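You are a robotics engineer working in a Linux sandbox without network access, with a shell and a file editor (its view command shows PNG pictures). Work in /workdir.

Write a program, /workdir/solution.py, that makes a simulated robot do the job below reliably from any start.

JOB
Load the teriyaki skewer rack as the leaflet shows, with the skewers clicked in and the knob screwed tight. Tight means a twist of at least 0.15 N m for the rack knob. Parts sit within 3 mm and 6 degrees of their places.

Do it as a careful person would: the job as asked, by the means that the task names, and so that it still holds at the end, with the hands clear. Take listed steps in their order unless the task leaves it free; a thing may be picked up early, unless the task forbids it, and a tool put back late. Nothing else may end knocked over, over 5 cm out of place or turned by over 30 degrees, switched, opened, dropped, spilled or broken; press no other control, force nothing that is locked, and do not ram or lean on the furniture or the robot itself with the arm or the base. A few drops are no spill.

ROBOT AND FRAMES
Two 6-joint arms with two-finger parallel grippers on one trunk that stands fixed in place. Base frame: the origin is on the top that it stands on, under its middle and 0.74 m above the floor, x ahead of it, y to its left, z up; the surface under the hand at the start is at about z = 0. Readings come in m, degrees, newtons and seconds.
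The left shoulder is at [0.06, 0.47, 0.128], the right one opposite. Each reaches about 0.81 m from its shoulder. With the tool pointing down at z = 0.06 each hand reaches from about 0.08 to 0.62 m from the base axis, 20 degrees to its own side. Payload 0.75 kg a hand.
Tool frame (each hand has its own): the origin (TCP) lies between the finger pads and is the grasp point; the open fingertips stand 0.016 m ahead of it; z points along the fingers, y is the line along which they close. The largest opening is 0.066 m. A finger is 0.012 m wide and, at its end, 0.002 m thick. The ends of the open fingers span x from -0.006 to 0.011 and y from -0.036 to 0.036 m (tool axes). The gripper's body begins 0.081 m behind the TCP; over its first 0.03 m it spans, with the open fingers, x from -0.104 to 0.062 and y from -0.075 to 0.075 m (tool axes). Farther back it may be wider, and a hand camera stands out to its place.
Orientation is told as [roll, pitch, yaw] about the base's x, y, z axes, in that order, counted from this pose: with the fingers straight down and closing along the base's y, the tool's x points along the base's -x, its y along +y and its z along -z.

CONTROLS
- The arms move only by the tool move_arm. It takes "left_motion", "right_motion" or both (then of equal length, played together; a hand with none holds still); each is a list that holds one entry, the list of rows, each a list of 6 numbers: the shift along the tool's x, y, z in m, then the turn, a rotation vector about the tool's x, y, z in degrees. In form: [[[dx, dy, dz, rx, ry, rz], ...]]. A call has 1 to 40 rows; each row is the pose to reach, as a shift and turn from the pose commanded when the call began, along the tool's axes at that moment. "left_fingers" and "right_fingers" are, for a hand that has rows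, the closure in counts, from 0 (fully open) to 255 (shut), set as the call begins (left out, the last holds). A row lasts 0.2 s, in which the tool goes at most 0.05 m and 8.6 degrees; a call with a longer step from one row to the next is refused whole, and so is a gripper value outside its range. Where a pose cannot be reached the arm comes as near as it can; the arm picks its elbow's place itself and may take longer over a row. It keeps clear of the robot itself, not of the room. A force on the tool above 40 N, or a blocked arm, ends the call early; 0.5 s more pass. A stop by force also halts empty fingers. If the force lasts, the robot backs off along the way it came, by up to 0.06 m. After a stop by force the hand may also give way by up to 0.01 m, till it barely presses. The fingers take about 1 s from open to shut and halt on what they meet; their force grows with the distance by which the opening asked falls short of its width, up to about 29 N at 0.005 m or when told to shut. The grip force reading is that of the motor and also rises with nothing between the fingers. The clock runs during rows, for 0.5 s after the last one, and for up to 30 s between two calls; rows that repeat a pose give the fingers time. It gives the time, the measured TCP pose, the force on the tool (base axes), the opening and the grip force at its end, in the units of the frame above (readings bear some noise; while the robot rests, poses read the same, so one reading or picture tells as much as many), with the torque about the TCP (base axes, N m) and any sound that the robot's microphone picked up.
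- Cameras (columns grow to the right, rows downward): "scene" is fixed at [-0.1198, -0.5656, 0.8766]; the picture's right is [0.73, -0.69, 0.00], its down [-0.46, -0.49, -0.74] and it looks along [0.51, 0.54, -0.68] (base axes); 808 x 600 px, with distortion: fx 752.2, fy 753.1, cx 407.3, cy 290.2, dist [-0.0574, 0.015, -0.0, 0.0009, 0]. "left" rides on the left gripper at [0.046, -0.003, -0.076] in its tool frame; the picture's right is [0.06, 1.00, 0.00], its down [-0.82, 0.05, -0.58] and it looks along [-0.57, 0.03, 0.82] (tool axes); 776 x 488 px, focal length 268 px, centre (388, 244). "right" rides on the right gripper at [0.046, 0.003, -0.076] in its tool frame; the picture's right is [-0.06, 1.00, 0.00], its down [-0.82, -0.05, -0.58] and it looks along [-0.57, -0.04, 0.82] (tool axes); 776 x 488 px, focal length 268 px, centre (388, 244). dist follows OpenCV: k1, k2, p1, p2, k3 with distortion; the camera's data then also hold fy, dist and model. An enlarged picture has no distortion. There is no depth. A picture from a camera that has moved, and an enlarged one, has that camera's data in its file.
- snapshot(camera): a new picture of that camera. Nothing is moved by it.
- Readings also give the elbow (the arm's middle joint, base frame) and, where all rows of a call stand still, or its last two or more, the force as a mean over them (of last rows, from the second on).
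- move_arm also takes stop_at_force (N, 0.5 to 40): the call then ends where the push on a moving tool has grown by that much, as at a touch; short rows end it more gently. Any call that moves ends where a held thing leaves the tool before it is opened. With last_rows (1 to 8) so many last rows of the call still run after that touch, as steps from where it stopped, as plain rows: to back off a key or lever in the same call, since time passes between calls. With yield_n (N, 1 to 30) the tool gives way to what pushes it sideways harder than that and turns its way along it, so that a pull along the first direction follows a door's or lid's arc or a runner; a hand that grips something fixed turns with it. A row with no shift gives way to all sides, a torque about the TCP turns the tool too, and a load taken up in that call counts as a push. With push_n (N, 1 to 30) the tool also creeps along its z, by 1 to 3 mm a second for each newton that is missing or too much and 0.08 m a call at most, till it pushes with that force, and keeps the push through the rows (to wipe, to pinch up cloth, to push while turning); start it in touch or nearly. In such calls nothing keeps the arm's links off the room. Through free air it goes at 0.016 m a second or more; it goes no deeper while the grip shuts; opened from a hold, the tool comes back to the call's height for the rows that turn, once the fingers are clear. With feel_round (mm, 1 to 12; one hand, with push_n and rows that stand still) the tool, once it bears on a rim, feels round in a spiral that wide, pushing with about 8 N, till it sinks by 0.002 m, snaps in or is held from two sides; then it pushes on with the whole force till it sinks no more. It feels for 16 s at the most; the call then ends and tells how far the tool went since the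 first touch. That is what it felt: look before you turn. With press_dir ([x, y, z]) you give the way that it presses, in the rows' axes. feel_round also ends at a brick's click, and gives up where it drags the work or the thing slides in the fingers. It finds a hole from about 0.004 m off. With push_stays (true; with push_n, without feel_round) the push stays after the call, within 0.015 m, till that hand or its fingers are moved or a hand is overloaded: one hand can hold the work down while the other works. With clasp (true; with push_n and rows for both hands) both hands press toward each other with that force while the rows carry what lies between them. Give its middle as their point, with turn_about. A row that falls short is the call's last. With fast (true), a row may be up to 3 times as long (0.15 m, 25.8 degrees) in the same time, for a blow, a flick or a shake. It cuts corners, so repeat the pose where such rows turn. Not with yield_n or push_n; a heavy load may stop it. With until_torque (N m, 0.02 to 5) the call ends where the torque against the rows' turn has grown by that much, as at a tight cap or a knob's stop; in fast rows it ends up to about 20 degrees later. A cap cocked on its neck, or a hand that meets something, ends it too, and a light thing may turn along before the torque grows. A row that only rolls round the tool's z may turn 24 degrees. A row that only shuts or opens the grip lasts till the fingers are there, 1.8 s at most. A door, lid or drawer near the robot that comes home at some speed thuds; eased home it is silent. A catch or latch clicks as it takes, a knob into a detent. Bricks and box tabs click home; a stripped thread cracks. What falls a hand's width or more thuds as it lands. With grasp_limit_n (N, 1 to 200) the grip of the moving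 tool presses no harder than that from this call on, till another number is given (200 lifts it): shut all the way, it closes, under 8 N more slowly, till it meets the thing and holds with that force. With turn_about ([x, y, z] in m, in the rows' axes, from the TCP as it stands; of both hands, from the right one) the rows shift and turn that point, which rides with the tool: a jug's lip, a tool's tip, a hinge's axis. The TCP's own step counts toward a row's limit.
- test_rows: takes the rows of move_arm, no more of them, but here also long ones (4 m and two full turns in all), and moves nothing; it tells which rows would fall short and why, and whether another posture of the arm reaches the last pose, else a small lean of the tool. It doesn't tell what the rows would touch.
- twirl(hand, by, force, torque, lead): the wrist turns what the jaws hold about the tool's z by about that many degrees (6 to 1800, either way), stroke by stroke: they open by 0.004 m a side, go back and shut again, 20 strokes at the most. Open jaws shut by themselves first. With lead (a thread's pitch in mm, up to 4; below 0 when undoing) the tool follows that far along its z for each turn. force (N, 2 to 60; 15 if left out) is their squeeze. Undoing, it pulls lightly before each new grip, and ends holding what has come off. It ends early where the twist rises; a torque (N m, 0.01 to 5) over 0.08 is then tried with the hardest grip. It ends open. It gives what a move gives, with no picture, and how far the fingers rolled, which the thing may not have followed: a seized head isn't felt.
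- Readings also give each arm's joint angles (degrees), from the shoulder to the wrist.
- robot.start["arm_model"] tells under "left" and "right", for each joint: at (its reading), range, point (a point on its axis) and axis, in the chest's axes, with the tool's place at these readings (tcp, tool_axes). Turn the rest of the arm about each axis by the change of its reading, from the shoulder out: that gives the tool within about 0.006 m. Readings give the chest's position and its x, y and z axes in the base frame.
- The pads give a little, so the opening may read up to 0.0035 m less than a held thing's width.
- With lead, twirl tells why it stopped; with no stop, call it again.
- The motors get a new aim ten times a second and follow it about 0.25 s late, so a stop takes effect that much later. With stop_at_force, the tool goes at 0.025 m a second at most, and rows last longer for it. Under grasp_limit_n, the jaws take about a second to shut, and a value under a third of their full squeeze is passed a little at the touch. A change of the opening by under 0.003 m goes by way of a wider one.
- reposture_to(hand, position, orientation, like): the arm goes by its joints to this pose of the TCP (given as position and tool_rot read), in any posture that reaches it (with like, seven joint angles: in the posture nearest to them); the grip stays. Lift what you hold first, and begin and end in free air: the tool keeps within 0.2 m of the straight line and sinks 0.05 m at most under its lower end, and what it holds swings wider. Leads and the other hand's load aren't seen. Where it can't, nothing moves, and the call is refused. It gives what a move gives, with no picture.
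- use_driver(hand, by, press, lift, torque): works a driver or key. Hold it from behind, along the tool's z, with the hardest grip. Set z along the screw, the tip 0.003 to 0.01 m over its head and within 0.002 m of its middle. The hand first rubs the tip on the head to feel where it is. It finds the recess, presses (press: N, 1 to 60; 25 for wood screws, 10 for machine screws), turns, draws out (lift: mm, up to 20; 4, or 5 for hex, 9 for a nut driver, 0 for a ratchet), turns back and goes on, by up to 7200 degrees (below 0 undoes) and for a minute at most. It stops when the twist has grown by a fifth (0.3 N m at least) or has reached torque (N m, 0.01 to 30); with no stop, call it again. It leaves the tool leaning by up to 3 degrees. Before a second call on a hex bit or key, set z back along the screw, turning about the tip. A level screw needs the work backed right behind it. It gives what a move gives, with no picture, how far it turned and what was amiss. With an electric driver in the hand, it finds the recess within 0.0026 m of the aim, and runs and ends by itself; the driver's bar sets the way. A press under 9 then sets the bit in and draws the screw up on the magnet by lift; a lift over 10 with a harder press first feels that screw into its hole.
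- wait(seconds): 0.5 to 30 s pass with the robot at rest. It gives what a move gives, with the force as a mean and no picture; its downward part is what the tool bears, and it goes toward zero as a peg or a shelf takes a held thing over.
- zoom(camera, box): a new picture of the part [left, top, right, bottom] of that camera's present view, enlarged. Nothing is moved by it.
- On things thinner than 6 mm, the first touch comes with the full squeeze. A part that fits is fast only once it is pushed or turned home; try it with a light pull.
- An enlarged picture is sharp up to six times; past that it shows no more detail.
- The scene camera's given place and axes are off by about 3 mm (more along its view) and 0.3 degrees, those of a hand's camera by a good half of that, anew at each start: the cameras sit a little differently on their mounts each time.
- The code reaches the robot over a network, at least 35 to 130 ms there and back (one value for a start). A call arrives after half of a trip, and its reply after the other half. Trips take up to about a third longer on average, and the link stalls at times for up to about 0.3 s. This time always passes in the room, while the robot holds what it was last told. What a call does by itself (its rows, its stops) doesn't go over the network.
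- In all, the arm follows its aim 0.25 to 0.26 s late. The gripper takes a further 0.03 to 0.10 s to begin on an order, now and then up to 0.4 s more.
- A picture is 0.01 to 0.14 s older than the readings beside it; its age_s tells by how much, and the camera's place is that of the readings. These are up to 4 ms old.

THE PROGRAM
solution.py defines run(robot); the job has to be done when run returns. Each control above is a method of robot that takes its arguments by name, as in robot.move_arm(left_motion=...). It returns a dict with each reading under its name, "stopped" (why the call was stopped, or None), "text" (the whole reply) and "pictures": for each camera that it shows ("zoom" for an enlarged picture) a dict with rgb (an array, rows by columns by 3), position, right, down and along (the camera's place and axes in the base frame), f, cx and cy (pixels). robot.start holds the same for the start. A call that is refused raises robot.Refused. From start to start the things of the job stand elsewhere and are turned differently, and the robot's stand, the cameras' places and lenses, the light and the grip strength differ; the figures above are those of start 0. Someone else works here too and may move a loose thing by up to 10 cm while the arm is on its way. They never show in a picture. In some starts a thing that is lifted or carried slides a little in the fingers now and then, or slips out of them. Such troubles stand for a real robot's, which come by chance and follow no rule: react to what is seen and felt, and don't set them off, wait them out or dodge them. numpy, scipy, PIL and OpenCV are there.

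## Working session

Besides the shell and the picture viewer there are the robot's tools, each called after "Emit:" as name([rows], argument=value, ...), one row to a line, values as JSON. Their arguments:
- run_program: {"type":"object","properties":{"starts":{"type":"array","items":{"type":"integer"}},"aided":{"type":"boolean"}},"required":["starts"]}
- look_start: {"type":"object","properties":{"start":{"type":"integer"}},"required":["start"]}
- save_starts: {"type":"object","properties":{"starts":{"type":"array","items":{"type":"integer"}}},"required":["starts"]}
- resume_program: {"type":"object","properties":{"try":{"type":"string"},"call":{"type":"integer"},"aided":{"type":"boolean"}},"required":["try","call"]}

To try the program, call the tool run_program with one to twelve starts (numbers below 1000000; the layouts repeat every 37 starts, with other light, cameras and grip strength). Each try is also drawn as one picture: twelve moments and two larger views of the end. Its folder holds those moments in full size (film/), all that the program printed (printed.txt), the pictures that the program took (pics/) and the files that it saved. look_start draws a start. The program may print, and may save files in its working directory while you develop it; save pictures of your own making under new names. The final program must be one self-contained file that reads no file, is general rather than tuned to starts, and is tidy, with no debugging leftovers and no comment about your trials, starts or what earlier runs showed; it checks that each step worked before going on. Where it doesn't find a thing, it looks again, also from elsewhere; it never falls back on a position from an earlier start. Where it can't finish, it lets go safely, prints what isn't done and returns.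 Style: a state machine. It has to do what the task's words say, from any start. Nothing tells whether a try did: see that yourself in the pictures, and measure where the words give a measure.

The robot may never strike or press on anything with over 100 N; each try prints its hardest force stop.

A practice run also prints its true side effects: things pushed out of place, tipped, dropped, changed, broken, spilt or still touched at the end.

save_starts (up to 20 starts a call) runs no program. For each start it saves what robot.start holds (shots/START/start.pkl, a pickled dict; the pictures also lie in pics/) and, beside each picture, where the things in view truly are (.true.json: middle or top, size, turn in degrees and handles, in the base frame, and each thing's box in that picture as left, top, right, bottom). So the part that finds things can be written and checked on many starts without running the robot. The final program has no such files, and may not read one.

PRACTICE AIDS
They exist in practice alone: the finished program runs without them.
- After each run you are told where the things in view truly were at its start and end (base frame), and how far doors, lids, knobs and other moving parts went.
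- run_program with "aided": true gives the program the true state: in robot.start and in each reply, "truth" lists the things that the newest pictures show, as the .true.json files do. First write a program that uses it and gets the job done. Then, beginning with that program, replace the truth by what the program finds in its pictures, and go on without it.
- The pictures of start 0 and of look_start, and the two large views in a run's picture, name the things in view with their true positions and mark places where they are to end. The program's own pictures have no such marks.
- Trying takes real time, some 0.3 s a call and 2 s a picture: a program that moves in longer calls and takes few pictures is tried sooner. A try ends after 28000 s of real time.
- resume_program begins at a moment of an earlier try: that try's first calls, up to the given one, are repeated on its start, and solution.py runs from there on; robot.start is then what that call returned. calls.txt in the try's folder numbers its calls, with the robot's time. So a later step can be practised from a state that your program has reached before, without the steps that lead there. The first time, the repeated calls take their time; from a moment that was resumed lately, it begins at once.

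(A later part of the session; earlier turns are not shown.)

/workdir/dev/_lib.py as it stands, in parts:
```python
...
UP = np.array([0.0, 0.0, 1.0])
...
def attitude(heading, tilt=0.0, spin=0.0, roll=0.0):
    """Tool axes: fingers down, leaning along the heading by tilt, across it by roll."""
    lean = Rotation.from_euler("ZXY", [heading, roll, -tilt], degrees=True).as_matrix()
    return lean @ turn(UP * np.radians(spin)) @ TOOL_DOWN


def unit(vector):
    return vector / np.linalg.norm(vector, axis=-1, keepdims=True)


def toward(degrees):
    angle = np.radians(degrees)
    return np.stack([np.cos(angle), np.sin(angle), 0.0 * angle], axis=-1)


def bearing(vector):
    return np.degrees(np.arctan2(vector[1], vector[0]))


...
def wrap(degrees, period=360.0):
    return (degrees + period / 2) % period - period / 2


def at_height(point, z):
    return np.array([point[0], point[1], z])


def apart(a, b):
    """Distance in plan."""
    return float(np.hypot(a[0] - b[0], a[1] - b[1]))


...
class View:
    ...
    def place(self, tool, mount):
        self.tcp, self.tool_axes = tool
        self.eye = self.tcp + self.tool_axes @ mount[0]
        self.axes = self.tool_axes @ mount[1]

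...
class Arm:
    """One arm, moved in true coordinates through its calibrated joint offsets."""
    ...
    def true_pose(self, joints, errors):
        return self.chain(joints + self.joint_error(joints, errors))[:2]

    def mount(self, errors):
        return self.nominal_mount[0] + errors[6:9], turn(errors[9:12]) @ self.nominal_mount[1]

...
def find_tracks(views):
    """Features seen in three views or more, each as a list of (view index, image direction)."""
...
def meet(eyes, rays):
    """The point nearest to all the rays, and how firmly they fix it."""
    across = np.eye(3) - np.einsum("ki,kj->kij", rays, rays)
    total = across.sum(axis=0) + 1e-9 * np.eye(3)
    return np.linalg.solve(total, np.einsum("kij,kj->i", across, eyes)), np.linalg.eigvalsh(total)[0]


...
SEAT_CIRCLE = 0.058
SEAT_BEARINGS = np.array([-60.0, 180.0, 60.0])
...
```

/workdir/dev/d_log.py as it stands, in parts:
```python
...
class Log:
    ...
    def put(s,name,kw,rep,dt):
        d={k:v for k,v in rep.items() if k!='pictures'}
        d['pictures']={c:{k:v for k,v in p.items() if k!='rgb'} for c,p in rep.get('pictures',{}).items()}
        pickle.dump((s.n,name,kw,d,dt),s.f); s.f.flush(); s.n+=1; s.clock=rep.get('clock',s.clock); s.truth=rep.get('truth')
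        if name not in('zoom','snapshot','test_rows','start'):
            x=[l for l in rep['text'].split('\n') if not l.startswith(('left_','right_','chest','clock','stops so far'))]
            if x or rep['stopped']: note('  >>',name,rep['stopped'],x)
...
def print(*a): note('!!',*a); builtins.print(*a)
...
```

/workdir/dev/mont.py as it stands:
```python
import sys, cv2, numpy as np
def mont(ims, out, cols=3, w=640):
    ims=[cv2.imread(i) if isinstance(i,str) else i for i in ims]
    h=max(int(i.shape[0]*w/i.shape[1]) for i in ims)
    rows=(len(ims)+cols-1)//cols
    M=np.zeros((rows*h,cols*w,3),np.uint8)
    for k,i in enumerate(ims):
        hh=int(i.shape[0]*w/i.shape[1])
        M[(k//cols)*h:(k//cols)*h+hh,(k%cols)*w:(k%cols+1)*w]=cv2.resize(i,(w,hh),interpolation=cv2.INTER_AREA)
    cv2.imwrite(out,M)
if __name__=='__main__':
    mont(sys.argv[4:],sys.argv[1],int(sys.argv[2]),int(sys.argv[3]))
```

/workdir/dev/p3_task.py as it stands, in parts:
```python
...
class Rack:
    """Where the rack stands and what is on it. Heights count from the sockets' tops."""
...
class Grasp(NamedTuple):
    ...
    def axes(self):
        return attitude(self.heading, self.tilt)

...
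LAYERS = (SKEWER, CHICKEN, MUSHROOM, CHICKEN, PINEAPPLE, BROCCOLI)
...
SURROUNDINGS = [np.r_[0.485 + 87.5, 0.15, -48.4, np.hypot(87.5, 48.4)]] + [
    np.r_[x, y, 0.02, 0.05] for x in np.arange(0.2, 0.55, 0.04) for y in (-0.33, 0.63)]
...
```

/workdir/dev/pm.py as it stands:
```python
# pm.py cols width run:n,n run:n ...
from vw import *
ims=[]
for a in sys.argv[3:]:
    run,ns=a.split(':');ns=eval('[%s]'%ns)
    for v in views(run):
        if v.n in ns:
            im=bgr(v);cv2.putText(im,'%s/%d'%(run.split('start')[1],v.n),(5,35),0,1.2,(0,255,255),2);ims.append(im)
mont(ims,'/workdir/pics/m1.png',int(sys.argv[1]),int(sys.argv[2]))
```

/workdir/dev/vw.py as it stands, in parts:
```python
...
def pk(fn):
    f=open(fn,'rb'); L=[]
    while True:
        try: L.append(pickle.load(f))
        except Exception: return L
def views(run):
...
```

```bash
cd /workdir/runs && grep -h -B1 "fell short" 031_*/out.txt | grep -v "^--" | cut -c1-330 | grep ">>" | awk '{$1="";print}' | sed 's/[0-9.]\+/N/g' | sort | uniq -c | sort -rn | head
```

```text
     15  >> move_arm None ['left hand out of reach, approached as far as the arm can: row N (row N: joint N at its end (N is at the shoulder); short by N m and N degrees)', "left joints allow a turn about the tool's z of: [N, -N]"]
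      7  >> move_arm None ["left hand out of reach, approached as far as the arm can: row N (row N: the arm can't take that pose from this posture; short by N m and N degrees)", "left joints allow a turn about the tool's z of: [N, -N]"]
      4  >> move_arm None ['left hand out of reach, approached as far as the arm can: row N (row N: joint N, N at its end (N is at the shoulder); short by N m and N degrees)', "left joints allow a turn about the tool's z of: [N, -N]"]
      2  >> move_arm None ["left hand out of reach, approached as far as the arm can: row N (row N: the arm would meet the robot's body; short by N m and N degrees)", "left joints allow a turn about the tool's z of: [N, -N]"]
```

```bash
cd /workdir/dev && sed -i "s/not l.startswith(('left_','right_','chest','clock','stops so far'))/not l.startswith(('left_','right_','chest','clock','stops so far','left joints allow','right joints allow'))/" d_log.py && cat > o.sh <<'E'
#!/bin/bash
# o.sh run n0 n1 [extra exclude regex]
awk -v a=$2 -v b=$3 '{n=substr($1,2)+0; if(n>=a&&n<=b)print}' /workdir/runs/$1/out.txt | sed -E 's/(, )?"(left|right) joints allow[^"]*"(, )?//; s/hand out of reach, approached as far as the arm can//' | grep -vE "None \[\]|   down \[|rod [012]|seat [012]|measure rack|${4:-zzzz}" | sed 's/  */ /g' | cut -c1-${W:-190} | head -${H:-70}
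E
H=50 ./o.sh 031_start46 160 300 "lags|held \[|probe"
```

```text
[160] >> move_arm None ['heard: thud']
[160] DROP chicken 0.51 [226.14 301.7 235.65]
[160] !! thread: INJECTED: the held thing left the tool
[160] -- recover
[168] -- sight_rack
[174] rack [292.61 159.28 28.02] -2.15 2.95
[180] pile [ 0. -6. 0.] -0.0
[182] pile [ 0. -6. 0.] -0.0
[184] pile [ 0. -6. 0.] 0.0
[184] -- search
[186] seen ch(250,308) ch(300,395) ch(319,327) ch(232,377)
[188] seen ch(251,308) ch(300,396) ch(319,327) ch(232,377) ch(281,443)
[190] seen ch(319,326) ch(251,307) kn(162,125)
[192] seen ch(231,378) ch(128,365) ch(281,465) ch(300,397) ch*(248,314)
[192] ===== 19 chicken 1 setbacks 1 clock 276.0 real 588
[192] -- inspect
[194] truth chicken chunk [129. 363. 12.] tilt 0
[196] truth chicken chunk [129. 363. 12.] tilt 0
[197] >> move_arm None ["left : row 5 (row 5: the arm can't take that pose from this posture; short by 0.007 m and 2.0 degrees)"]
[197] !! inspect: the arm fell short
[197] -- recover
[201] -- sight_rack
[202] >> move_arm None ["left : row 2 (row 2: the arm can't take that pose from this posture; short by 0.027 m and 5.0 degrees)"]
[202] !! sight_rack: the arm fell short
[202] -- recover
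[206] -- sight_rack
[207] >> move_arm None ["left : row 2 (row 2: the arm can't take that pose from this posture; short by 0.028 m and 4.0 degrees)"]
[207] !! sight_rack: the arm fell short
[207] -- recover
[211] -- sight_rack
[212] >> move_arm None ["left : row 2 (row 2: the arm can't take that pose from this posture; short by 0.027 m and 4.0 degrees)"]
[212] !! sight_rack: the arm fell short
[212] -- recover
[216] !! GIVE UP chicken 1
[216] ===== 18 mushroom 1 setbacks 0 clock 307.8 real 620
[219] -- inspect
[220] >> move_arm None ['left : row 2 (row 2: joint 5 at its end (1 is at the shoulder); short by 0.009 m and 3.0 degrees)']
[220] !! inspect: the arm fell short
[220] -- recover
[224] -- sight_rack
[225] >> move_arm None ['left : row 2 (row 2: joint 5 at its end (1 is at the shoulder); short by 0.028 m and 3.0 degrees)']
[225] !! sight_rack: the arm fell short
[225] -- recover
[229] -- sight_rack
[230] >> move_arm None ['left : row 2 (row 2: joint 5 at its end (1 is at the shoulder); short by 0.03 m and 3.0 degrees)']
[230] !! sight_rack: the arm fell short
[230] -- recover
[233] >> move_arm None ['left : row 4 (row 4: joint 5 at its end (1 is at the shoulder); short by 0.009 m and 0.0 degrees)']
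[233] !! recover: the arm fell short
[233] -- recover
```

```bash
cd /workdir/dev && for r in 38 39 42 44 48; do echo == $r; H=2000 ./o.sh 031_start$r 0 2000 "lags|held \[|probe" | grep -B3 "fell short" | head -24; done
```

```text
== 38
[665] -- put_down
[783] put [150. -20. 0.] 75 1
[784] >> move_arm None ['left : row 9 (row 9: joint 5 at its end (1 is at the shoulder); short by 0.007 m and 0.0 degrees)']
[784] !! put_down: the arm fell short
[784] -- recover
[924] put [225. 130. 0.] -25 0.7
[925] >> move_arm None ['left : row 2 (row 2: joint 5 at its end (1 is at the shoulder); short by 0.008 m and 0.0 degrees)']
[925] !! recover: the arm fell short
== 39
[702] -- put_down
[703] put [225. 80. 0.] -25 1
[705] >> move_arm None ['left : row 8 (row 8: joint 5 at its end (1 is at the shoulder); short by 0.0 m and 5.0 degrees)']
[705] !! put_down: the arm fell short
== 42
[293] measure chicken [217.17 418.86 28.97] [0.65 0.59] 0.17
[293] measure chicken [217.09 418.88 29.03] [0.65 0.65] 0.19
[298] >> move_arm None ["left : row 1 (row 1: the arm would meet the robot's body; short by 0.003 m and 0.0 degrees)"]
[298] !! pick: the arm fell short
--
[329] measure chicken [217.03 418.96 29.32] [0.65 0.6 ] 0.0
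[329] measure chicken [216.95 418.98 29.39] [0.66 0.66] 0.01
[334] >> move_arm None ["left : row 2 (row 2: the arm would meet the robot's body; short by 0.003 m and 0.0 degrees)"]
[334] !! pick: the arm fell short
== 44
[173] truth chicken chunk [186. 451. 20.] tilt 0
[175] truth chicken chunk [186. 451. 20.] tilt 0
[176] >> move_arm None ["left : row 2 (row 2: the arm can't take that pose from this posture; short by 0.031 m and 4.0 degrees)"]
[176] !! inspect: the arm fell short
[176] -- recover
[180] -- sight_rack
[181] >> move_arm None ["left : row 2 (row 2: the arm can't take that pose from this posture; short by 0.033 m and 3.0 degrees)"]
[181] !! sight_rack: the arm fell short
--
[281] truth chicken chunk [186. 451. 20.] tilt 0
[283] truth chicken chunk [186. 451. 20.] tilt 0
[284] >> move_arm None ["left : row 5 (row 5: the arm can't take that pose from this posture; short by 0.004 m and 2.0 degrees)"]
[284] !! inspect: the arm fell short
== 48
[480] -- put_down
[481] put [200. 155. 0.] -25 1
[482] >> move_arm None ['left : row 25 (row 25: joint 5 at its end (1 is at the shoulder); short by 0.002 m and 6.0 degrees)']
[482] !! put_down: the arm fell short
```

```bash
cd /workdir/dev && python - <<'E'
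from vw import *
L=pk('/workdir/runs/031_start46/log.pkl')
am=L[0][3]['arm_model']['left']
for k,v in am.items(): print(k,v if k!='joints' else '\n'.join(map(str,v)))
for r,ns in (('031_start46',(193,195,197,202,220)),('031_start38',(663,664,665,784)),('031_start39',(704,705)),('031_start48',(480,482)),('031_start42',(297,298))):
    L=pk(f'/workdir/runs/{r}/log.pkl')
    for n,name,kw,d,dt in L:
        if n in ns and 'left_position' in d: print(r,n,d['left_position'],d['left_tool_rot'],d['left_joint angles'])
E
```

```text
at [29.51, -16.08, 0.0, 84.95, -0.05, 112.15, 29.43]
range [[-175.0, 175.0], [-104.0, 70.0], [0.0, 0.0], [2.0, 178.0], [-175.0, 175.0], [-105.0, 126.0], [-175.0, 175.0]]
point [[0.06, 0.47, -0.048], [0.06, 0.47, 0.0], [0.06, 0.47, 0.0], [0.0375, 0.4827, 0.3048], [0.1998, 0.3909, 0.3769], [0.281, 0.3449, 0.4129], [0.2794, 0.3459, 0.3082]]
axis [[0.0, 0.0, -1.0], [0.4926, 0.8703, 0.0], [0.0, 0.0, 0.0], [0.4926, 0.8703, 0.0], [-0.8118, 0.4594, -0.3605], [0.4923, 0.8704, 0.0008], [0.0151, -0.0094, 0.9998]]
slides [False, False, False, False, False, False, False]
tcp [0.2781, 0.3468, 0.2132]
tool_axes [[-0.9999, 0.0003, 0.0143], [0.0004, 1.0, 0.0094], [-0.0143, 0.0094, -0.9999]]
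031_start46 193 [0.193, 0.4068, 0.2355] [-16.3, -1.0, -58.5] [9.9, -33.9, 0.0, 120.6, 11.8, 104.7, -47.0]
031_start46 195 [0.0661, 0.3212, 0.237] [16.2, -0.4, -58.9] [103.4, -33.9, 0.0, 120.4, -12.1, 104.5, 42.7]
031_start46 197 [0.0872, 0.4187, 0.2364] [1.5, -16.9, -59.4] [147.3, -69.1, 0.0, 132.0, -18.9, 116.8, 79.4]
031_start46 202 [0.0918, 0.4178, 0.2334] [-0.2, -17.8, -59.1] [138.1, -71.3, 0.0, 132.9, -19.1, 113.5, 70.5]
031_start46 220 [0.1077, 0.4246, 0.2388] [-0.4, -17.1, -56.2] [165.7, -73.5, 0.0, 131.4, -20.1, 125.8, 98.1]
031_start38 663 [0.1987, 0.1286, 0.0243] [3.5, -38.8, 75.6] [75.6, 36.0, 0.0, 85.3, -14.4, 95.1, 155.9]
031_start38 664 [0.1987, 0.1284, 0.0243] [3.5, -38.8, 75.6] [75.6, 36.0, 0.0, 85.3, -14.4, 95.1, 155.9]
031_start38 665 [0.1989, 0.1283, 0.0736] [3.5, -38.8, 75.1] [75.7, 31.5, 0.0, 82.9, -14.9, 101.7, 153.7]
031_start38 784 [0.2005, 0.1258, 0.2219] [4.0, -38.7, 73.1] [75.9, 25.3, 0.0, 64.1, -18.6, 125.4, 144.3]
031_start39 704 [0.2249, 0.0807, 0.2365] [0.8, -9.8, -96.9] [65.0, 6.4, 0.0, 81.0, 4.5, 84.0, -32.0]
031_start39 705 [0.2244, 0.0816, 0.237] [-2.0, 24.9, -97.1] [71.2, 31.2, 0.0, 46.4, -10.8, 125.4, -30.0]
031_start48 480 [0.2017, 0.1103, 0.0756] [2.0, 39.9, 173.9] [87.5, 8.7, 0.0, 119.8, -50.6, 54.6, -67.7]
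031_start48 482 [0.2003, 0.1533, 0.2333] [2.0, 39.1, -94.1] [74.3, 20.1, 0.0, 70.2, -17.6, 125.3, -26.2]
031_start42 297 [0.2191, 0.4113, 0.0323] [-1.7, -16.6, -18.4] [18.1, -35.3, 0.0, 163.1, 3.1, 35.7, -2.8]
031_start42 298 [0.219, 0.4114, 0.0321] [-1.7, -16.6, -18.4] [18.1, -35.3, 0.0, 163.1, 3.1, 35.7, -2.8]
```

```bash
cd /workdir/dev && for r in 40 41 43; do echo == $r; H=2000 W=150 ./o.sh 031_start$r 0 2000 "lags|held \[|probe|truth|heard" | awk '/DROP skewer/{p=1} /===== 19/{p=0} p' | head -42; done; grep -c "GIVE UP" ../runs/031_*/out.txt | tr '\n' ' '; grep -h EXC ../runs/031_*/out.txt | head -3
```

```text
== 40
[95] DROP skewer 0.7 [367.28 185.88 234.74]
[95] !! seat_skewer: INJECTED: the held thing left the tool
[95] -- recover
[101] -- sight_rack
[107] rack [400.15 147.69 32.12] 2.48 4.02
[107] -- search
[109] seen ch(423,201)
[111] seen sk(419,328)
[113] seen ch(423,198)
[115] seen pi(356,-17) mu(284,-11) br(422,-18) ch(428,97)
[117] seen 
[119] seen sk(419,369) sk(420,327) sk*(411,277)
[119] ===== 20 skewer 1 setbacks 1 clock 222.6 real 489
[119] -- inspect
[123] flat [416.33 281.65 25. ] 220.5 0.022529173642396927
[123] !! inspect: the skewer cannot be measured
[123] -- recover
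[127] -- sight_rack
[133] rack [400.09 148.01 32.65] 2.5 3.98
[133] -- search
[135] seen ch(320,334) sk(420,327) ch(253,311) mu*(318,308) sk*(411,278)
[135] ===== 20 skewer 1 setbacks 2 clock 246.5 real 538
[135] -- inspect
[139] flat [416.24 282.46 25. ] 221.5 0.024201849475502968
[139] !! inspect: the skewer cannot be measured
[139] -- recover
[143] -- sight_rack
[149] rack [399.89 147.94 32.82] 2.45 4.15
[149] -- search
[151] seen ch(297,403) ch(320,335) ch(252,311) sk(420,327) sk(419,369)
[153] seen ch(273,470) ch(252,311) ch(320,334) ch(229,379) ch(297,402)
[155] seen sk(419,327)
[157] seen sk(419,369) sk(419,327) kn(571,352) sk*(411,278)
[157] ===== 20 skewer 1 setbacks 3 clock 297.8 real 696
[159] grasp left [419.4 326.94 25. ] 15 -75
[161] seen sk(419,326) sk(418,369)
[166] measure skewer [418.94 326.51 26.82] [0.4 0.39] 0.07
[166] measure skewer [418.93 326.52 26.86] [0.42 0.41] 0.06
[171] at grasp [0.09 0. 0.28] [-0.1 0. 1.1]
[179] SLID 8.138813398686505
[179] socket [0.21 0.11 0. ] 0.42
[208] in socket [ 1.03 -0.22 -8.59] [ 4.3 -3.9 -0.6]
== 41
[95] DROP skewer 0.48 [359.3 209.62 235.77]
[95] !! seat_skewer: INJECTED: the held thing left the tool
[95] -- recover
[101] -- sight_rack
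[107] rack [359.33 137.73 28.62] -0.8 3.34
[107] -- search
[109] seen sk(411,318)
[111] seen kn(216,175)
[113] seen 
[115] seen 
[117] seen sk(412,360) sk(411,317) kn(556,312) sk*(400,270)
[117] ===== 20 skewer 1 setbacks 1 clock 214.0 real 465
[117] -- inspect
[121] flat [405.77 257.05 25. ] 204.5 0.02539258636534214
[121] !! inspect: the skewer cannot be measured
[121] -- recover
[125] -- sight_rack
[131] rack [359.08 137.86 29.15] -0.77 3.42
[131] -- search
[133] seen kn(216,175) ch(277,322) sk(411,316) sk(412,359)
[135] seen kn(216,175) ch(277,322) ch(274,393) ch(206,319)
[137] seen kn(216,175)
[139] seen sk(412,360) sk(411,318)
[141] seen ch(277,323) sp(422,457) ch(272,466) ch(274,394) sk(412,359)
[143] seen ch(205,320) ch(274,394) ch(272,465) ch(203,391) ch(277,322) ch(200,463)
[145] seen mu(309,-22) pi(380,-28) br(436,-23)
[147] seen br(446,-29)
[149] seen kn(217,174)
[151] seen mu(308,-22) pi(380,-28) br(441,-23)
[153] seen sk(411,317) sk(411,359)
[156] seen pi(387,-99) mu(308,-164) mu(321,-20) mu(315,-92)
[158] seen pi(386,-99) pi(393,-27) mu(321,-20) br(450,-177) br(458,-106) mu(315,-92) br(467,-33) pi(380,-171)
[160] seen pi(380,-170) mu(308,-164)
[162] seen pi(380,-170) mu(308,-164) pi(386,-98) br(451,-109) br(444,-176)
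[162] ===== 20 skewer 1 setbacks 2 clock 362.5 real 876
[165] grasp left [410.94 316.93 25. ] 15 25
[167] seen sk(411,318) sk(412,360)
[172] measure skewer [410.97 317.27 25.5 ] [0.37 0.43] 0.12
[172] measure skewer [410.95 317.28 25.58] [0.38 0.44] 0.12
[177] at grasp [ 0.35 0.27 -0.31] [0.8 0.7 2.2]
[185] socket [-0.19 0.34 0. ] 0.35
[204] in socket [-0.73 -0.58 0.9 ] [-1.7 1.1 9.2]
== 43
[95] DROP skewer 0.51 [367.49 206.96 235.09]
[95] !! seat_skewer: INJECTED: the held thing left the tool
[95] -- recover
[101] -- sight_rack
[107] rack [374.85 137.07 30.96] 1.89 3.75
[107] -- search
[109] seen sk(414,321)
[111] seen 
[113] seen 
[115] seen 
[117] seen sk(413,363) sk(414,321) sk*(406,272)
[117] ===== 20 skewer 1 setbacks 1 clock 219.2 real 482
[117] -- inspect
[121] flat [418.91 264.78 25. ] 209.25 0.023341946303844452
[121] !! inspect: the skewer cannot be measured
[121] -- recover
[125] -- sight_rack
[131] rack [374.88 136.9 30.98] 1.87 3.75
[131] -- search
[133] seen ch(311,355) sk(414,321) sk(414,363) kn(199,212)
[135] seen ch(310,355) kn(184,197) ch(239,357)
[137] seen 
[139] seen sk(413,363) sk(414,321)
[141] seen ch(239,357) ch(310,356) ch(313,499) ch(240,429) sp(428,462) ch(312,427) sk(413,363) ch(241,500)
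[143] seen ch(241,500) ch(311,427) ch(310,356) ch(238,357) ch(240,429)
[145] seen pi(336,-31) br(405,-34)
[147] seen br(408,-24)
[149] seen mu(263,-26)
[151] seen pi(336,-31) mu(264,-26) br(406,-36)
[153] seen sp(429,462) sk(414,320) sk(413,362)
[156] seen pi(331,-100) pi(327,-172) mu(259,-96) mu(263,-24) pi(335,-28) mu(255,-168) br(388,-102)
[158] seen pi(331,-100) pi(335,-29) br(398,-176) br(402,-105) mu(263,-25) br(407,-33)
[160] seen pi(326,-172) mu(254,-168) mu(258,-96) br(384,-185)
[162] seen pi(326,-172) br(398,-177) pi(330,-100) br(402,-105)
[162] ===== 20 skewer 1 setbacks 2 clock 372.1 real 840
[165] grasp left [413.97 320.04 25. ] 15 25
[167] seen sk(413,363) sk(414,320)
[172] measure skewer [412.57 321.32 27.8 ] [0.37 0.43] 0.34
[172] measure skewer [413.5 321.08 26.25] [0.41 0.47] 0.0
[178] at grasp [-0.27 0.1 0.23] [0.6 0.7 0.1]
[186] socket [-0.38 0.26 0. ] 0.42
[206] in socket [ 0.1 -0.91 0.28] [-2. 0.2 5.2]
../runs/031_start37/out.txt:0 ../runs/031_start38/out.txt:1 ../runs/031_start39/out.txt:0 ../runs/031_start40/out.txt:0 ../runs/031_start41/out.txt:1 ../runs/031_start42/out.txt:1 ../runs/031_start43/out.txt:1 ../runs/031_start44/out.txt:0 ../runs/031_start45/out.txt:0 ../runs/031_start46/out.txt:4 ../runs/031_start47/out.txt:0 ../runs/031_start48/out.txt:1 
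```

```bash
cd /workdir/dev && python pm.py 3 620 031_start40:119,121,123 031_start41:117,119,121 031_start43:117,119,121
```

```text
(no output)
```

View /workdir/pics/m1.png

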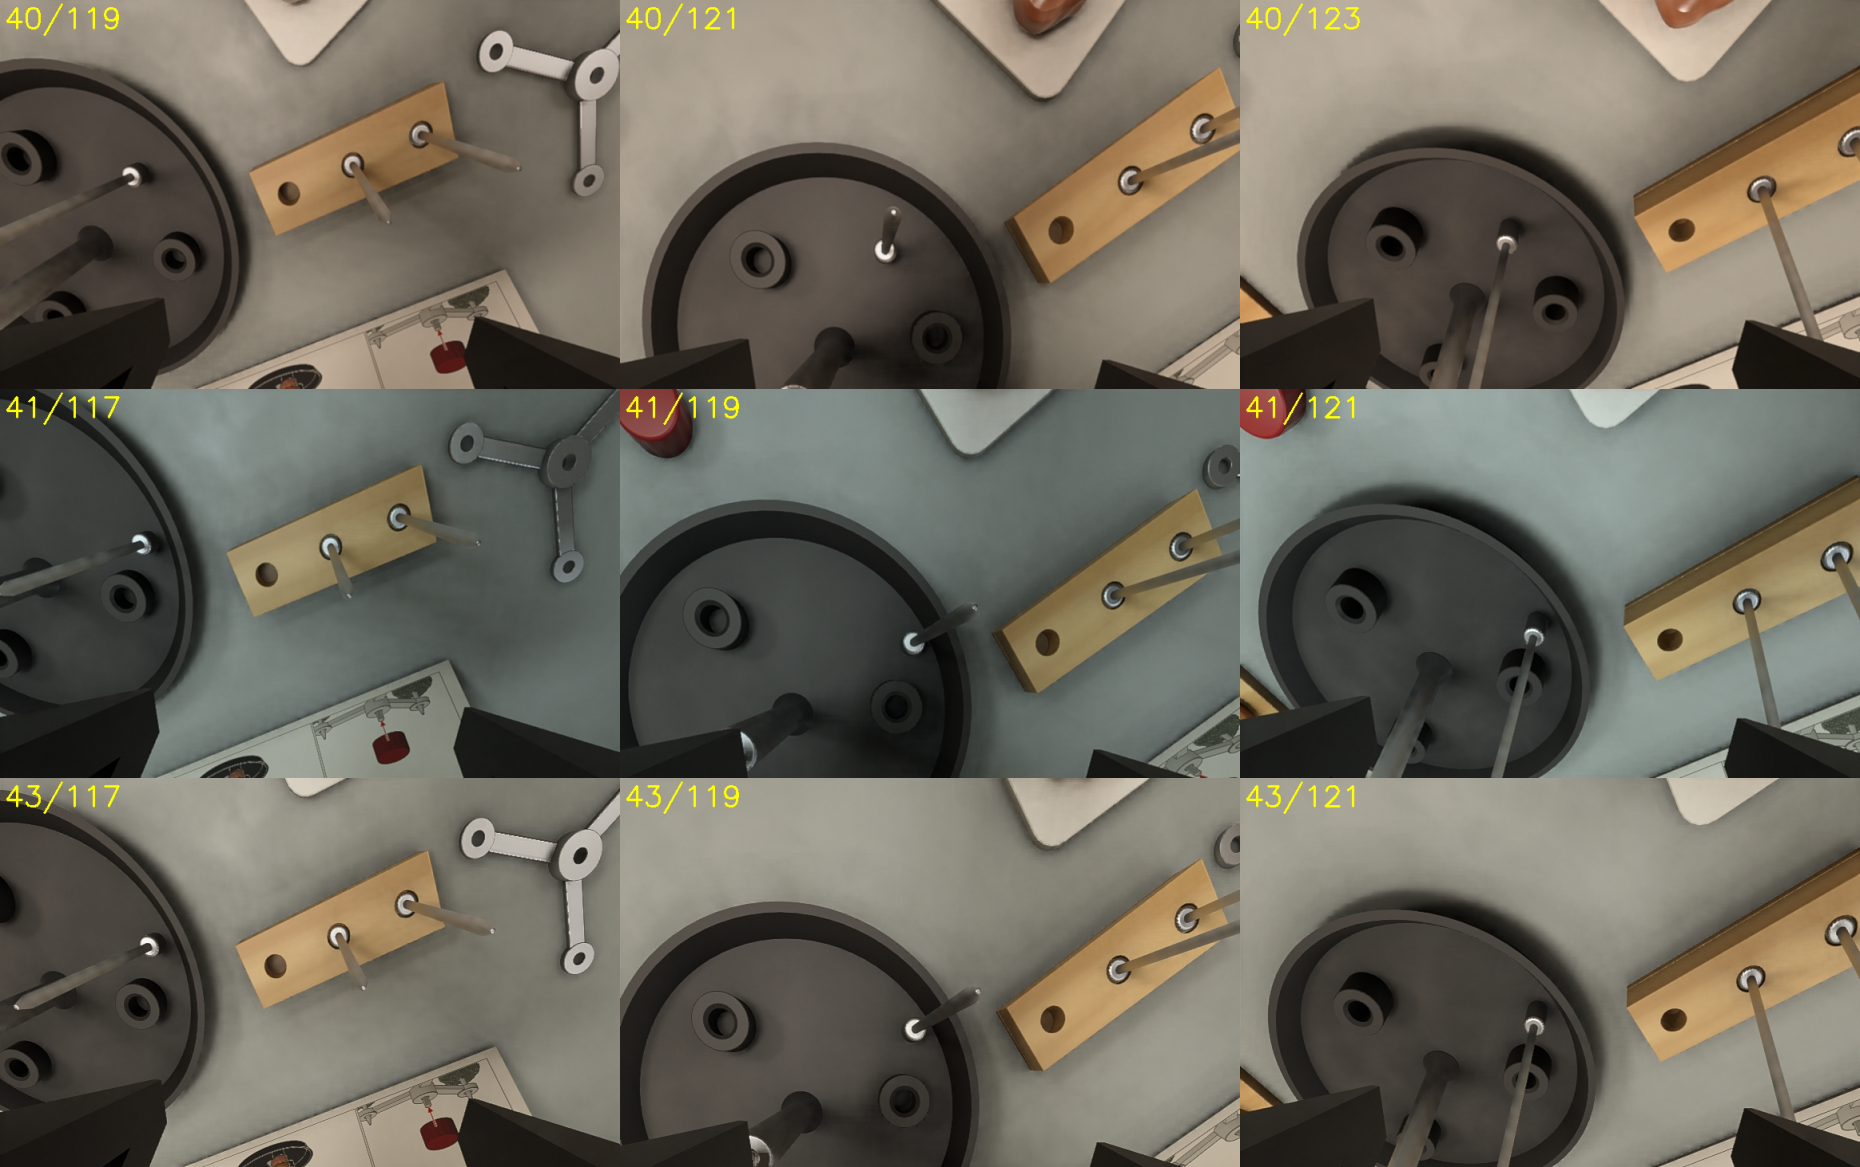

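```bash
cd /workdir/dev && f(){ echo == $1; H=2000 W=130 ./o.sh 031_start$1 0 2000 "lags|held \[|probe|heard|pile \[|seen|-- re|-- sight|rack \[" | awk "/DROP $2/{p=1} /===== $3/{p=0} p" | uniq -f1 | head -${4:-40}; }; f 41 pineapple 16 60; f 45 chicken 18 14; f 44 pineapple 16 12; f 48 chicken 18 10
```

```text
== 41
[631] DROP pineapple 0.5 [339.99 55.25 234.83]
[631] !! thread: INJECTED: the held thing left the tool
[655] -- search
[657] ===== 17 pineapple 1 setbacks 1 clock 931.1 real 1544
[657] -- inspect
[659] truth pineapple chunk [345. 14. 18.] tilt 180
[665] fit [342.72 6.72 18.09] tilt 24 160 0.87
[665] measure pineapple [342.4 6.12 24.23] [0.59 0.52] 0.22
[665] measure pineapple [342.4 6.11 24.2 ] [0.55 0.49] 0.22
[665] stance left [342.4 6.11 24.2 ] [0. 0. 1.]
[666] rescue [286.33 10. 0. 0. ] spin -15
[678] gripped [ 0.42 -1.58 0.82] 0.0372 [-57.62 37.13 73.63 -0.96 59.75 20.49]
[679] -- put_down
[680] put [225. 80. 0.] 50 1
[699] set down [ 0.35 -0.91 -5.79] [-70.84 19.85 105.93 13.15 48.75 -57.45]
[705] ===== 17 pineapple 1 setbacks 2 clock 992.9 real 1605
[707] grasp left [224.7 80.41 26. ] 15 50
[714] fit [221.58 79.33 10.79] tilt 29 -165 0.91
[714] measure pineapple [249.65 80.78 -28.79] [0.37 0.28] 1.51
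[714] -- inspect
[722] fit [223.9 78.26 8.87] tilt 20 120 0.89
[722] measure pineapple [223.74 77.96 14.69] [0.65 0.59] 0.31
[722] measure pineapple [223.74 77.95 14.61] [0.61 0.54] 0.31
[722] stance left [223.74 77.95 14.61] [0. 0. 1.]
[723] rescue [-22.33 10. 0. 0. ] spin 45
[735] gripped [-0.24 -0.34 -0.81] 0.0372 [-71. 19.66 106.45 12.58 47.81 -52.27]
[736] -- put_down
[737] put [225. 80. 0.] 50 1
[758] set down [ 0.59 -0.37 -7.2 ] [-70.87 19.9 106.21 13.46 48.34 -57.84]
[764] ===== 17 pineapple 1 setbacks 3 clock 1070.0 real 1683
[766] grasp left [227.58 80.46 26. ] 15 50
[773] fit [223.82 79.45 11.23] tilt 28 -164 0.91
[773] measure pineapple [244.76 79.01 -8.32] [0.37 0.25] 3.12
[773] -- inspect
[781] fit [226.66 78.21 7.9 ] tilt 20 127 0.9
[781] measure pineapple [226.71 77.97 14.47] [0.65 0.58] 0.22
[781] measure pineapple [226.72 77.96 14.4 ] [0.63 0.55] 0.21
[781] stance left [226.72 77.96 14.4 ] [0. 0. 1.]
[782] rescue [-21.96 20. 0. 0. ] spin 45
[794] gripped [ 0.45 -0.42 -0.15] 0.0371 [-74.48 17.63 111.86 27.07 40.93 -66.83]
[795] -- put_down
[796] put [225. 80. 0.] 50 1
[816] set down [ 0.28 -0.27 -6.33] [-75.03 18.14 111.11 28.16 42.91 -73.03]
[822] ===== 17 pineapple 1 setbacks 4 clock 1147.4 real 1761
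[824] grasp left [227.89 80.88 26. ] 15 50
[831] fit [224.57 79.68 10.03] tilt 27 -169 0.93
[831] measure pineapple [246.01 79.18 -10.78] [0.37 0.26] 2.85
[831] -- inspect
[833] truth pineapple chunk [228. 83. 8.] tilt 180
[839] fit [226.84 78.8 8.03] tilt 16 122 0.9
[839] measure pineapple [226.76 78.56 14.11] [0.63 0.57] 0.16
[839] measure pineapple [226.76 78.54 14.02] [0.62 0.55] 0.17
[839] stance left [226.76 78.54 14.02] [0. 0. 1.]
[840] rescue [-6.93 10. 0. 0. ] spin 60
[857] gripped [ 0.14 -2.66 0.89] 0.0375 [-71.18 20.88 104.16 13.6 50.69 -68.32]
[858] -- put_down
[859] put [225. 80. 0.] 50 1
[883] set down [ 0.9 -1.28 -7.29] [-70.83 20.01 106.06 13.36 48.28 -57.63]
[889] ===== 17 pineapple 1 setbacks 5 clock 1234.2 real 1843
[889] !! GIVE UP pineapple 1
== 45
[266] DROP chicken 0.8 [312.86 205.4 235.26]
[266] !! thread: INJECTED: the held thing left the tool
[283] ===== 19 chicken 1 setbacks 1 clock 497.9 real 1002
[283] -- inspect
[291] fit [552.03 271.58 26.92] tilt 67 6 -0.16
[291] measure chicken [547.55 251.4 17.35] [0.19 0.25] 1.61
[291] !! inspect: the chicken cannot be measured
[305] ===== 19 chicken 1 setbacks 2 clock 523.2 real 1031
[305] -- inspect
[314] fit [591.37 322. 4. ] tilt 96 149 -0.4
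[314] measure chicken [614.73 386.48 6.07] [0.01 0. ] 3.02
[314] !! inspect: the chicken cannot be measured
[329] ===== 19 chicken 1 setbacks 3 clock 559.7 real 1073
[338] grasp left [222.54 497.38 32. ] 15 -145
== 44
[531] DROP pineapple 0.55 [308.76 83.16 235.03]
[531] !! thread: INJECTED: the held thing left the tool
[548] ===== 17 pineapple 1 setbacks 1 clock 639.2 real 1056
[548] -- inspect
[551] truth broccoli crown [375. -84. 29.] tilt 0
[557] fit [398.08 -47.4 16.6 ] tilt 68 -1 0.14
[557] measure pineapple [401.76 -60.23 4.28] [0.07 0.1 ] 5.68
[557] !! inspect: the pineapple cannot be measured
[572] ===== 17 pineapple 1 setbacks 2 clock 674.5 real 1099
[572] -- inspect
[575] truth broccoli crown [ 372. -156. 29.] tilt 0
[581] fit [ 394.14 -118.25 12.63] tilt 74 6 -0.29
== 48
[222] DROP chicken -0.1 [203.62 405.11 233.97]
[222] !! thread: INJECTED: the held thing left the tool
[239] ===== 19 chicken 1 setbacks 1 clock 434.3 real 893
[239] -- inspect
[247] fit [403.08 100.92 6.56] tilt 78 -47 -0.76
[247] measure chicken [391.15 93.82 19.1 ] [0.14 0.16] 0.07
[247] !! inspect: the chicken cannot be measured
[267] -- search
[269] ===== 19 chicken 1 setbacks 2 clock 466.1 real 935
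[269] -- inspect
```

```bash
cd /workdir/dev && cat > t16.py <<'E'
from vw import *
Z=np.arange(16,-73,-6.)
FB=np.array([[[-min(7+.31*(22-z),28),0,z-6],[min(10+.27*(22-z),28),min(2+.46*(20-z),28),z]] for z in Z])/1000
def clearance(position,axes,gap,balls):
    local=(balls[:,:3]-position)@axes; local[:,1]=np.abs(local[:,1])
    boxes=np.r_[FB+[0,gap/2,0],Arm.BODY_BOXES]
    out=np.maximum(boxes[:,0,None]-local,local-boxes[:,1,None]).clip(0)
    d=(np.linalg.norm(out,axis=-1)-balls[:,3]).min(axis=1)
    return d[:-3].min(),d[-3:].min()
def kin(sh,p,axes):
    w=p-.1997*axes[:,2]-sh; d=np.linalg.norm(w); r=np.hypot(*w[:2])
    if d>.592: return False
    a,b=np.hypot(.06,.3),.3
    el=np.arctan2(w[2],r)-np.arccos((d*d+b*b-a*a)/(2*d*b))
    f=np.r_[np.cos(el)*w[:2]/r,np.sin(el)]
    j5=np.arccos(f@axes[:,2])
    h=unit(np.cross(f,axes[:,2])); j6=np.arccos(h@axes[:,1]); j4=np.arccos(h@np.cross(UP,np.r_[w[:2]/r,0]))
    return .25<j5<2.12 and j6<2.95 and j4<2.95
rng=np.random.default_rng(0)
import collections
for layers in (1,4):
  res=collections.defaultdict(list)
  for i in range(45):
    rack=Rack(None); rack.centre=np.array([rng.uniform(.36,.39),.14,.03]); rack.seats=rack.centre+SEAT_CIRCLE*toward(SEAT_BEARINGS); rack.stud=rack.centre
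    rack.loads=[list(LAYERS[:layers+1])]*3
    while 1:
        p=rack.centre+np.r_[rng.uniform(-.07,.07,2),0]
        if .028<apart(p,rack.centre)<.069 and min(apart(p,s) for s in rack.seats)>.038: break
    balls=np.array(rack.balls()+SURROUNDINGS[:1]); balls[balls[:,3]==.023,3]=.02
    gapn=int(round(wrap(bearing(p-rack.centre))/120))
    best={}
    for side,sh in (('L',np.array([.06,.47,.128])),('R',np.array([.06,-.47,.128]))):
      for h in range(0,360,15):
        for t in range(-50,61,10):
          for ro in (0,-15,15):
            ax=attitude(h,t,roll=ro); pos=at_height(p,.025)-.006*ax[:,2]
            if not kin(sh,pos,ax): continue
            for g in (.058,.048):
                f,b=clearance(pos,ax,g,balls)
                if b>.002:
                    for key in {(g,ro!=0),(g,True)}: best[key]=max(best.get(key,(-1,)),(round(f*1e3),side,h,t,ro))
    res[gapn].append([best.get(k,(-99,))[0] for k in ((.058,False),(.048,False),(.048,True))]+[round(apart(p,rack.centre)*1e3),best.get((.048,False),())[1:]])
  for k,v in res.items():
    print('layers',layers,'gap',k*120)
    for x in sorted(v,key=lambda x:x[3]): print('   ',x)
E
time python t16.py; python pm.py 2 600 031_start41:712,714
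```

```text
layers 1 gap 0
    [-99, -99, -1, 31, ()]
    [-99, -99, -99, 36, ()]
    [-99, -99, -99, 39, ()]
    [-99, -99, -99, 42, ()]
    [-99, -99, -1, 44, ()]
    [-99, -99, -99, 47, ()]
    [-99, -99, -99, 49, ()]
    [-1, -1, -1, 50, ()]
    [-99, -99, -99, 51, ()]
    [-99, -99, -99, 52, ()]
    [-99, -99, -99, 53, ()]
    [-99, -99, -99, 57, ()]
    [-1, -1, -1, 57, ()]
    [-99, -99, -99, 58, ()]
    [-99, -99, -99, 60, ()]
    [-1, -1, -1, 64, ()]
    [-99, -99, -1, 65, ()]
    [-99, -99, -99, 66, ()]
    [-1, -1, -1, 66, ()]
    [-99, -99, -99, 67, ()]
layers 1 gap -120
    [-1, -1, -1, 31, ()]
    [-1, -1, -1, 42, ()]
    [-1, -1, -1, 43, ()]
    [-1, 1, 1, 49, ('R', 270, -40, 0)]
    [0, 2, 2, 53, ('R', 255, -30, 0)]
    [0, 3, 3, 54, ('R', 225, -20, 0)]
    [1, 3, 3, 61, ('R', 255, -20, 0)]
    [-1, 0, 4, 62, ('R', 225, -20, 0)]
    [-1, -1, 4, 63, ('R', 225, -20, 0)]
    [2, 4, 4, 65, ('L', 240, -20, 0)]
    [-1, -1, 2, 65, ('R', 225, -20, 0)]
    [-1, -1, 2, 67, ('L', 240, -10, 0)]
    [3, 5, 5, 69, ('L', 240, -10, 0)]
layers 1 gap 120
    [-1, -1, -1, 39, ()]
    [-1, -1, -1, 40, ()]
    [-1, -1, -1, 43, ()]
    [-1, -1, -1, 46, ('L', 330, 50, 0)]
    [-1, 0, 0, 51, ('L', 90, -40, 0)]
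    [2, 5, 5, 57, ('L', 105, -20, 0)]
    [-1, -1, 2, 59, ('L', 135, -30, 0)]
    [-1, 2, 3, 60, ('L', 105, -20, 0)]
    [-1, -1, 2, 61, ('L', 135, -30, 0)]
    [3, 5, 5, 64, ('L', 120, -20, 0)]
    [-1, -1, 2, 64, ()]
    [-1, -1, 2, 66, ()]
layers 4 gap 0
    [-99, -99, -99, 29, ()]
    [-99, -99, -99, 30, ()]
    [-99, -99, -99, 34, ()]
    [-99, -99, -99, 35, ()]
    [-99, -99, -99, 40, ()]
    [-99, -99, -99, 41, ()]
    [-99, -99, -99, 43, ()]
    [-99, -99, -99, 52, ()]
    [-99, -99, -99, 53, ()]
    [-99, -99, -99, 55, ()]
    [-99, -99, -99, 59, ()]
    [-99, -99, -99, 60, ()]
    [-1, 1, 1, 61, ('L', 180, 30, 0)]
    [-99, -99, -99, 65, ()]
    [-99, -99, -99, 68, ()]
    [-99, -99, -99, 69, ()]
layers 4 gap -120
    [-1, -1, -1, 32, ()]
    [-1, -1, -1, 35, ()]
    [-1, -1, -1, 43, ()]
    [-1, -1, -1, 46, ()]
    [-1, -1, -1, 46, ()]
    [-1, -1, -1, 48, ()]
    [-1, -1, -1, 48, ()]
    [-1, -1, -1, 49, ()]
    [-1, -1, -1, 49, ()]
    [-1, 2, 2, 54, ('R', 60, 40, 0)]
    [-1, 0, 0, 56, ('R', 225, -40, 0)]
    [1, 3, 3, 59, ('R', 60, 30, 0)]
    [-1, 1, 1, 61, ('R', 225, -30, 0)]
    [-1, -1, -1, 64, ()]
    [2, 3, 3, 66, ('L', 240, -20, 0)]
    [-1, 1, 1, 67, ('L', 240, -20, 0)]
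    [0, 1, 1, 69, ('L', 240, -20, 0)]
layers 4 gap 120
    [-1, -1, -1, 39, ()]
    [-1, -1, -1, 39, ()]
    [-1, -1, -1, 48, ()]
    [-1, -1, -1, 49, ()]
    [-1, -1, -1, 52, ()]
    [-1, 0, 0, 56, ('L', 105, -40, 0)]
    [-1, 1, 1, 57, ('L', 300, 40, 0)]
    [2, 4, 4, 60, ('L', 300, 30, 0)]
    [2, 3, 3, 60, ('L', 300, 30, 0)]
    [-1, -1, 0, 64, ()]
    [-1, -1, 0, 66, ()]
    [-1, 1, 1, 67, ('L', 120, -20, 0)]/workdir/dev/t16.py:17: RuntimeWarning: invalid value encountered in arccos
  h=unit(np.cross(f,axes[:,2])); j6=np.arccos(h@axes[:,1]); j4=np.arccos(h@np.cross(UP,np.r_[w[:2]/r,0]))

real	0m29.802s
user	0m29.740s
sys	0m0.117s
```

View /workdir/pics/m1.png

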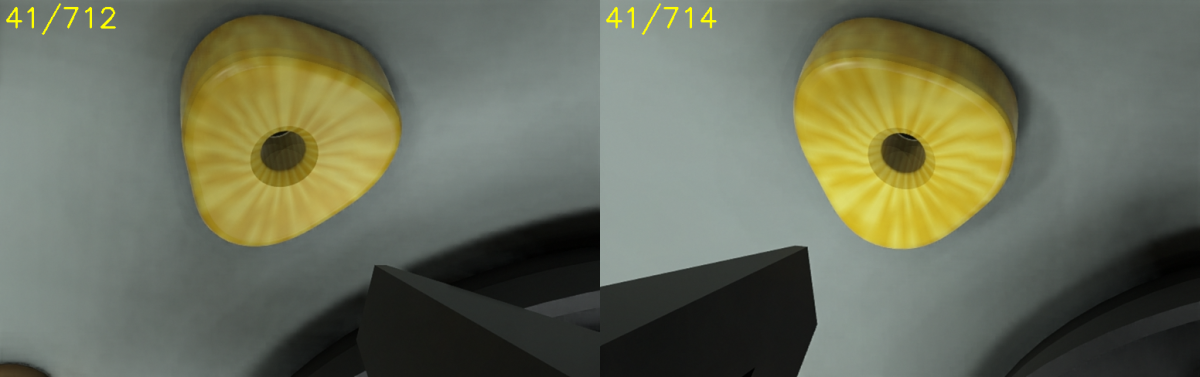

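```bash
cd /workdir/dev && cat vw.py | head -40; cat > t17.py <<'E'
from vw import *
for s in (37,38,40,42,43,45):
    V=[v for v in views(f'031_start{s}') if v.by=='calibrate_arms' and v.side=='left']
    S=[v for v in views(f'031_start{s}') if v.side=='left' and v.n>V[-1].n and v.by=='sight' and v.focal<300]
    class R: start=None
    arm=Arm.__new__(Arm); arm.shoulder=np.array([.06,.47,.128]); arm.nominal_mount=S[0].nominal; e=S[0].errors
    for v in V: v.place(arm.true_pose(v.joints,e),arm.mount(e))
    P=[]
    for t in find_tracks(V):
        eyes=np.array([V[i].eye for i,_ in t]); rays=np.array([unit(V[i].axes@np.r_[x,1]) for i,x in t]); p,f=meet(eyes,rays)
        if f>.02 and np.linalg.norm(np.cross(p-eyes,rays),axis=1).max()<.0015: P.append(p)
    P=np.array(P); Q=P[(P[:,0]>.47)&(P[:,0]<.75)&(P[:,2]>.015)&(P[:,1]>-.1)&(P[:,1]<.4)]
    x0=Q[:,0]-Q[:,2]*.577; k=np.abs(x0-np.median(x0))<.025
    c=np.linalg.lstsq(np.c_[np.ones(k.sum()),Q[k,1]-.14,Q[k,2]],Q[k,0],rcond=None)[0]
    rack=[l for l in open(f'../runs/031_start{s}/out.txt') if '] rack [' in l][0]
    print(s,len(P),len(Q),k.sum(),'plane',c.round(3).tolist(),'y',Q[k,1].min().round(2),Q[k,1].max().round(2),'z',Q[k,2].max().round(3),rack.strip())
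E
python t17.py
```

```text
import pickle, glob, os, sys
from mont import mont
_src=''.join(open('/workdir/dev/'+f).read() for f in ('p1_arm.py','p2_vision.py','p3_task.py') if os.path.exists('/workdir/dev/'+f))
open('/workdir/dev/_lib.py','w').write(_src+'\ndef note(*a):\n    if VERB: print(*a)\nVERB=[]\n')
from _lib import *
np.set_printoptions(precision=2,suppress=True,linewidth=170)
class LV(View):
    def __init__(s): pass
    @property
    def rgb(s):
        if '_rgb' not in s.__dict__: s._rgb=np.ascontiguousarray(cv2.imread(s.file)[:,:,::-1])
        return s._rgb
def pk(fn):
    f=open(fn,'rb'); L=[]
    while True:
        try: L.append(pickle.load(f))
        except Exception: return L
def views(run):
    run='/workdir/runs/'+run
    files=sorted(glob.glob(run+'/pics/*.png'),key=lambda s:int(os.path.basename(s).split('_')[0]))
    files=[x for x in files if not os.path.basename(x).startswith('000_')]
    ns=[n for n,name,kw,d,dt in pk(run+'/log.pkl') if name in('zoom','snapshot')]
    if len(files)!=len(ns): print('warning',len(files),len(ns))
    fm=dict(zip(ns,files[max(0,len(files)-len(ns)):]));V=[]
    for d in pk(run+'/views.pkl'):
        v=LV();v.__dict__.update(d);v.file=fm.get(d['n']);V.append(v)
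    return V
def fake(v):
    a=Arm.__new__(Arm);a.shoulder=np.array([.06,.47 if v.side=='left' else -.47,.128]);a.nominal_mount=v.nominal;return a
def replace(v,e):
    a=fake(v);v.place(a.true_pose(v.joints,e),a.mount(e))
def plan(v,c,half,z,px):
    g=np.arange(-half,half,px);X,Y=np.meshgrid(c[0]+g,c[1]-g)
    return cv2.remap(v.rgb,v.project(np.dstack([X,Y,0*X+z])).astype(np.float32),None,cv2.INTER_CUBIC)[:,:,::-1].copy()
def bgr(v): return v.rgb[:,:,::-1].copy()
def dots(im,px,col=(0,255,0),r=1):
    for p in np.reshape(px,(-1,2)):
        if np.abs(p).max()<1e4: cv2.circle(im,tuple(int(x) for x in np.round(p*16)),int(r*16),col,-1 if r<3 else 1,cv2.LINE_AA,4)
import re,json
def tour_views(run):
37 321 287 287 plane [0.498, 0.06, 0.57] y -0.07 0.31 z 0.264 [74] rack [358.75 143.84  29.26] -0.39 2.46
38 242 210 209 plane [0.532, -0.034, 0.577] y -0.1 0.26 z 0.263 [74] rack [387.34 101.32  30.33] -0.41 3.05
40 446 378 378 plane [0.527, -0.021, 0.576] y 0.0 0.4 z 0.265 [74] rack [400.5  147.44  32.79] 2.51 4.02
42 253 217 217 plane [0.51, -0.066, 0.597] y -0.05 0.34 z 0.256 [74] rack [370.39 141.17  27.53] -2.3 3.49
43 297 235 235 plane [0.526, -0.023, 0.574] y 0.0 0.39 z 0.262 [74] rack [374.92 136.85  30.62] 1.87 3.72
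45 447 377 377 plane [0.527, -0.014, 0.588] y 0.05 0.4 z 0.261 [74] rack [392.56 147.77  29.62] -3.17 4.11
```

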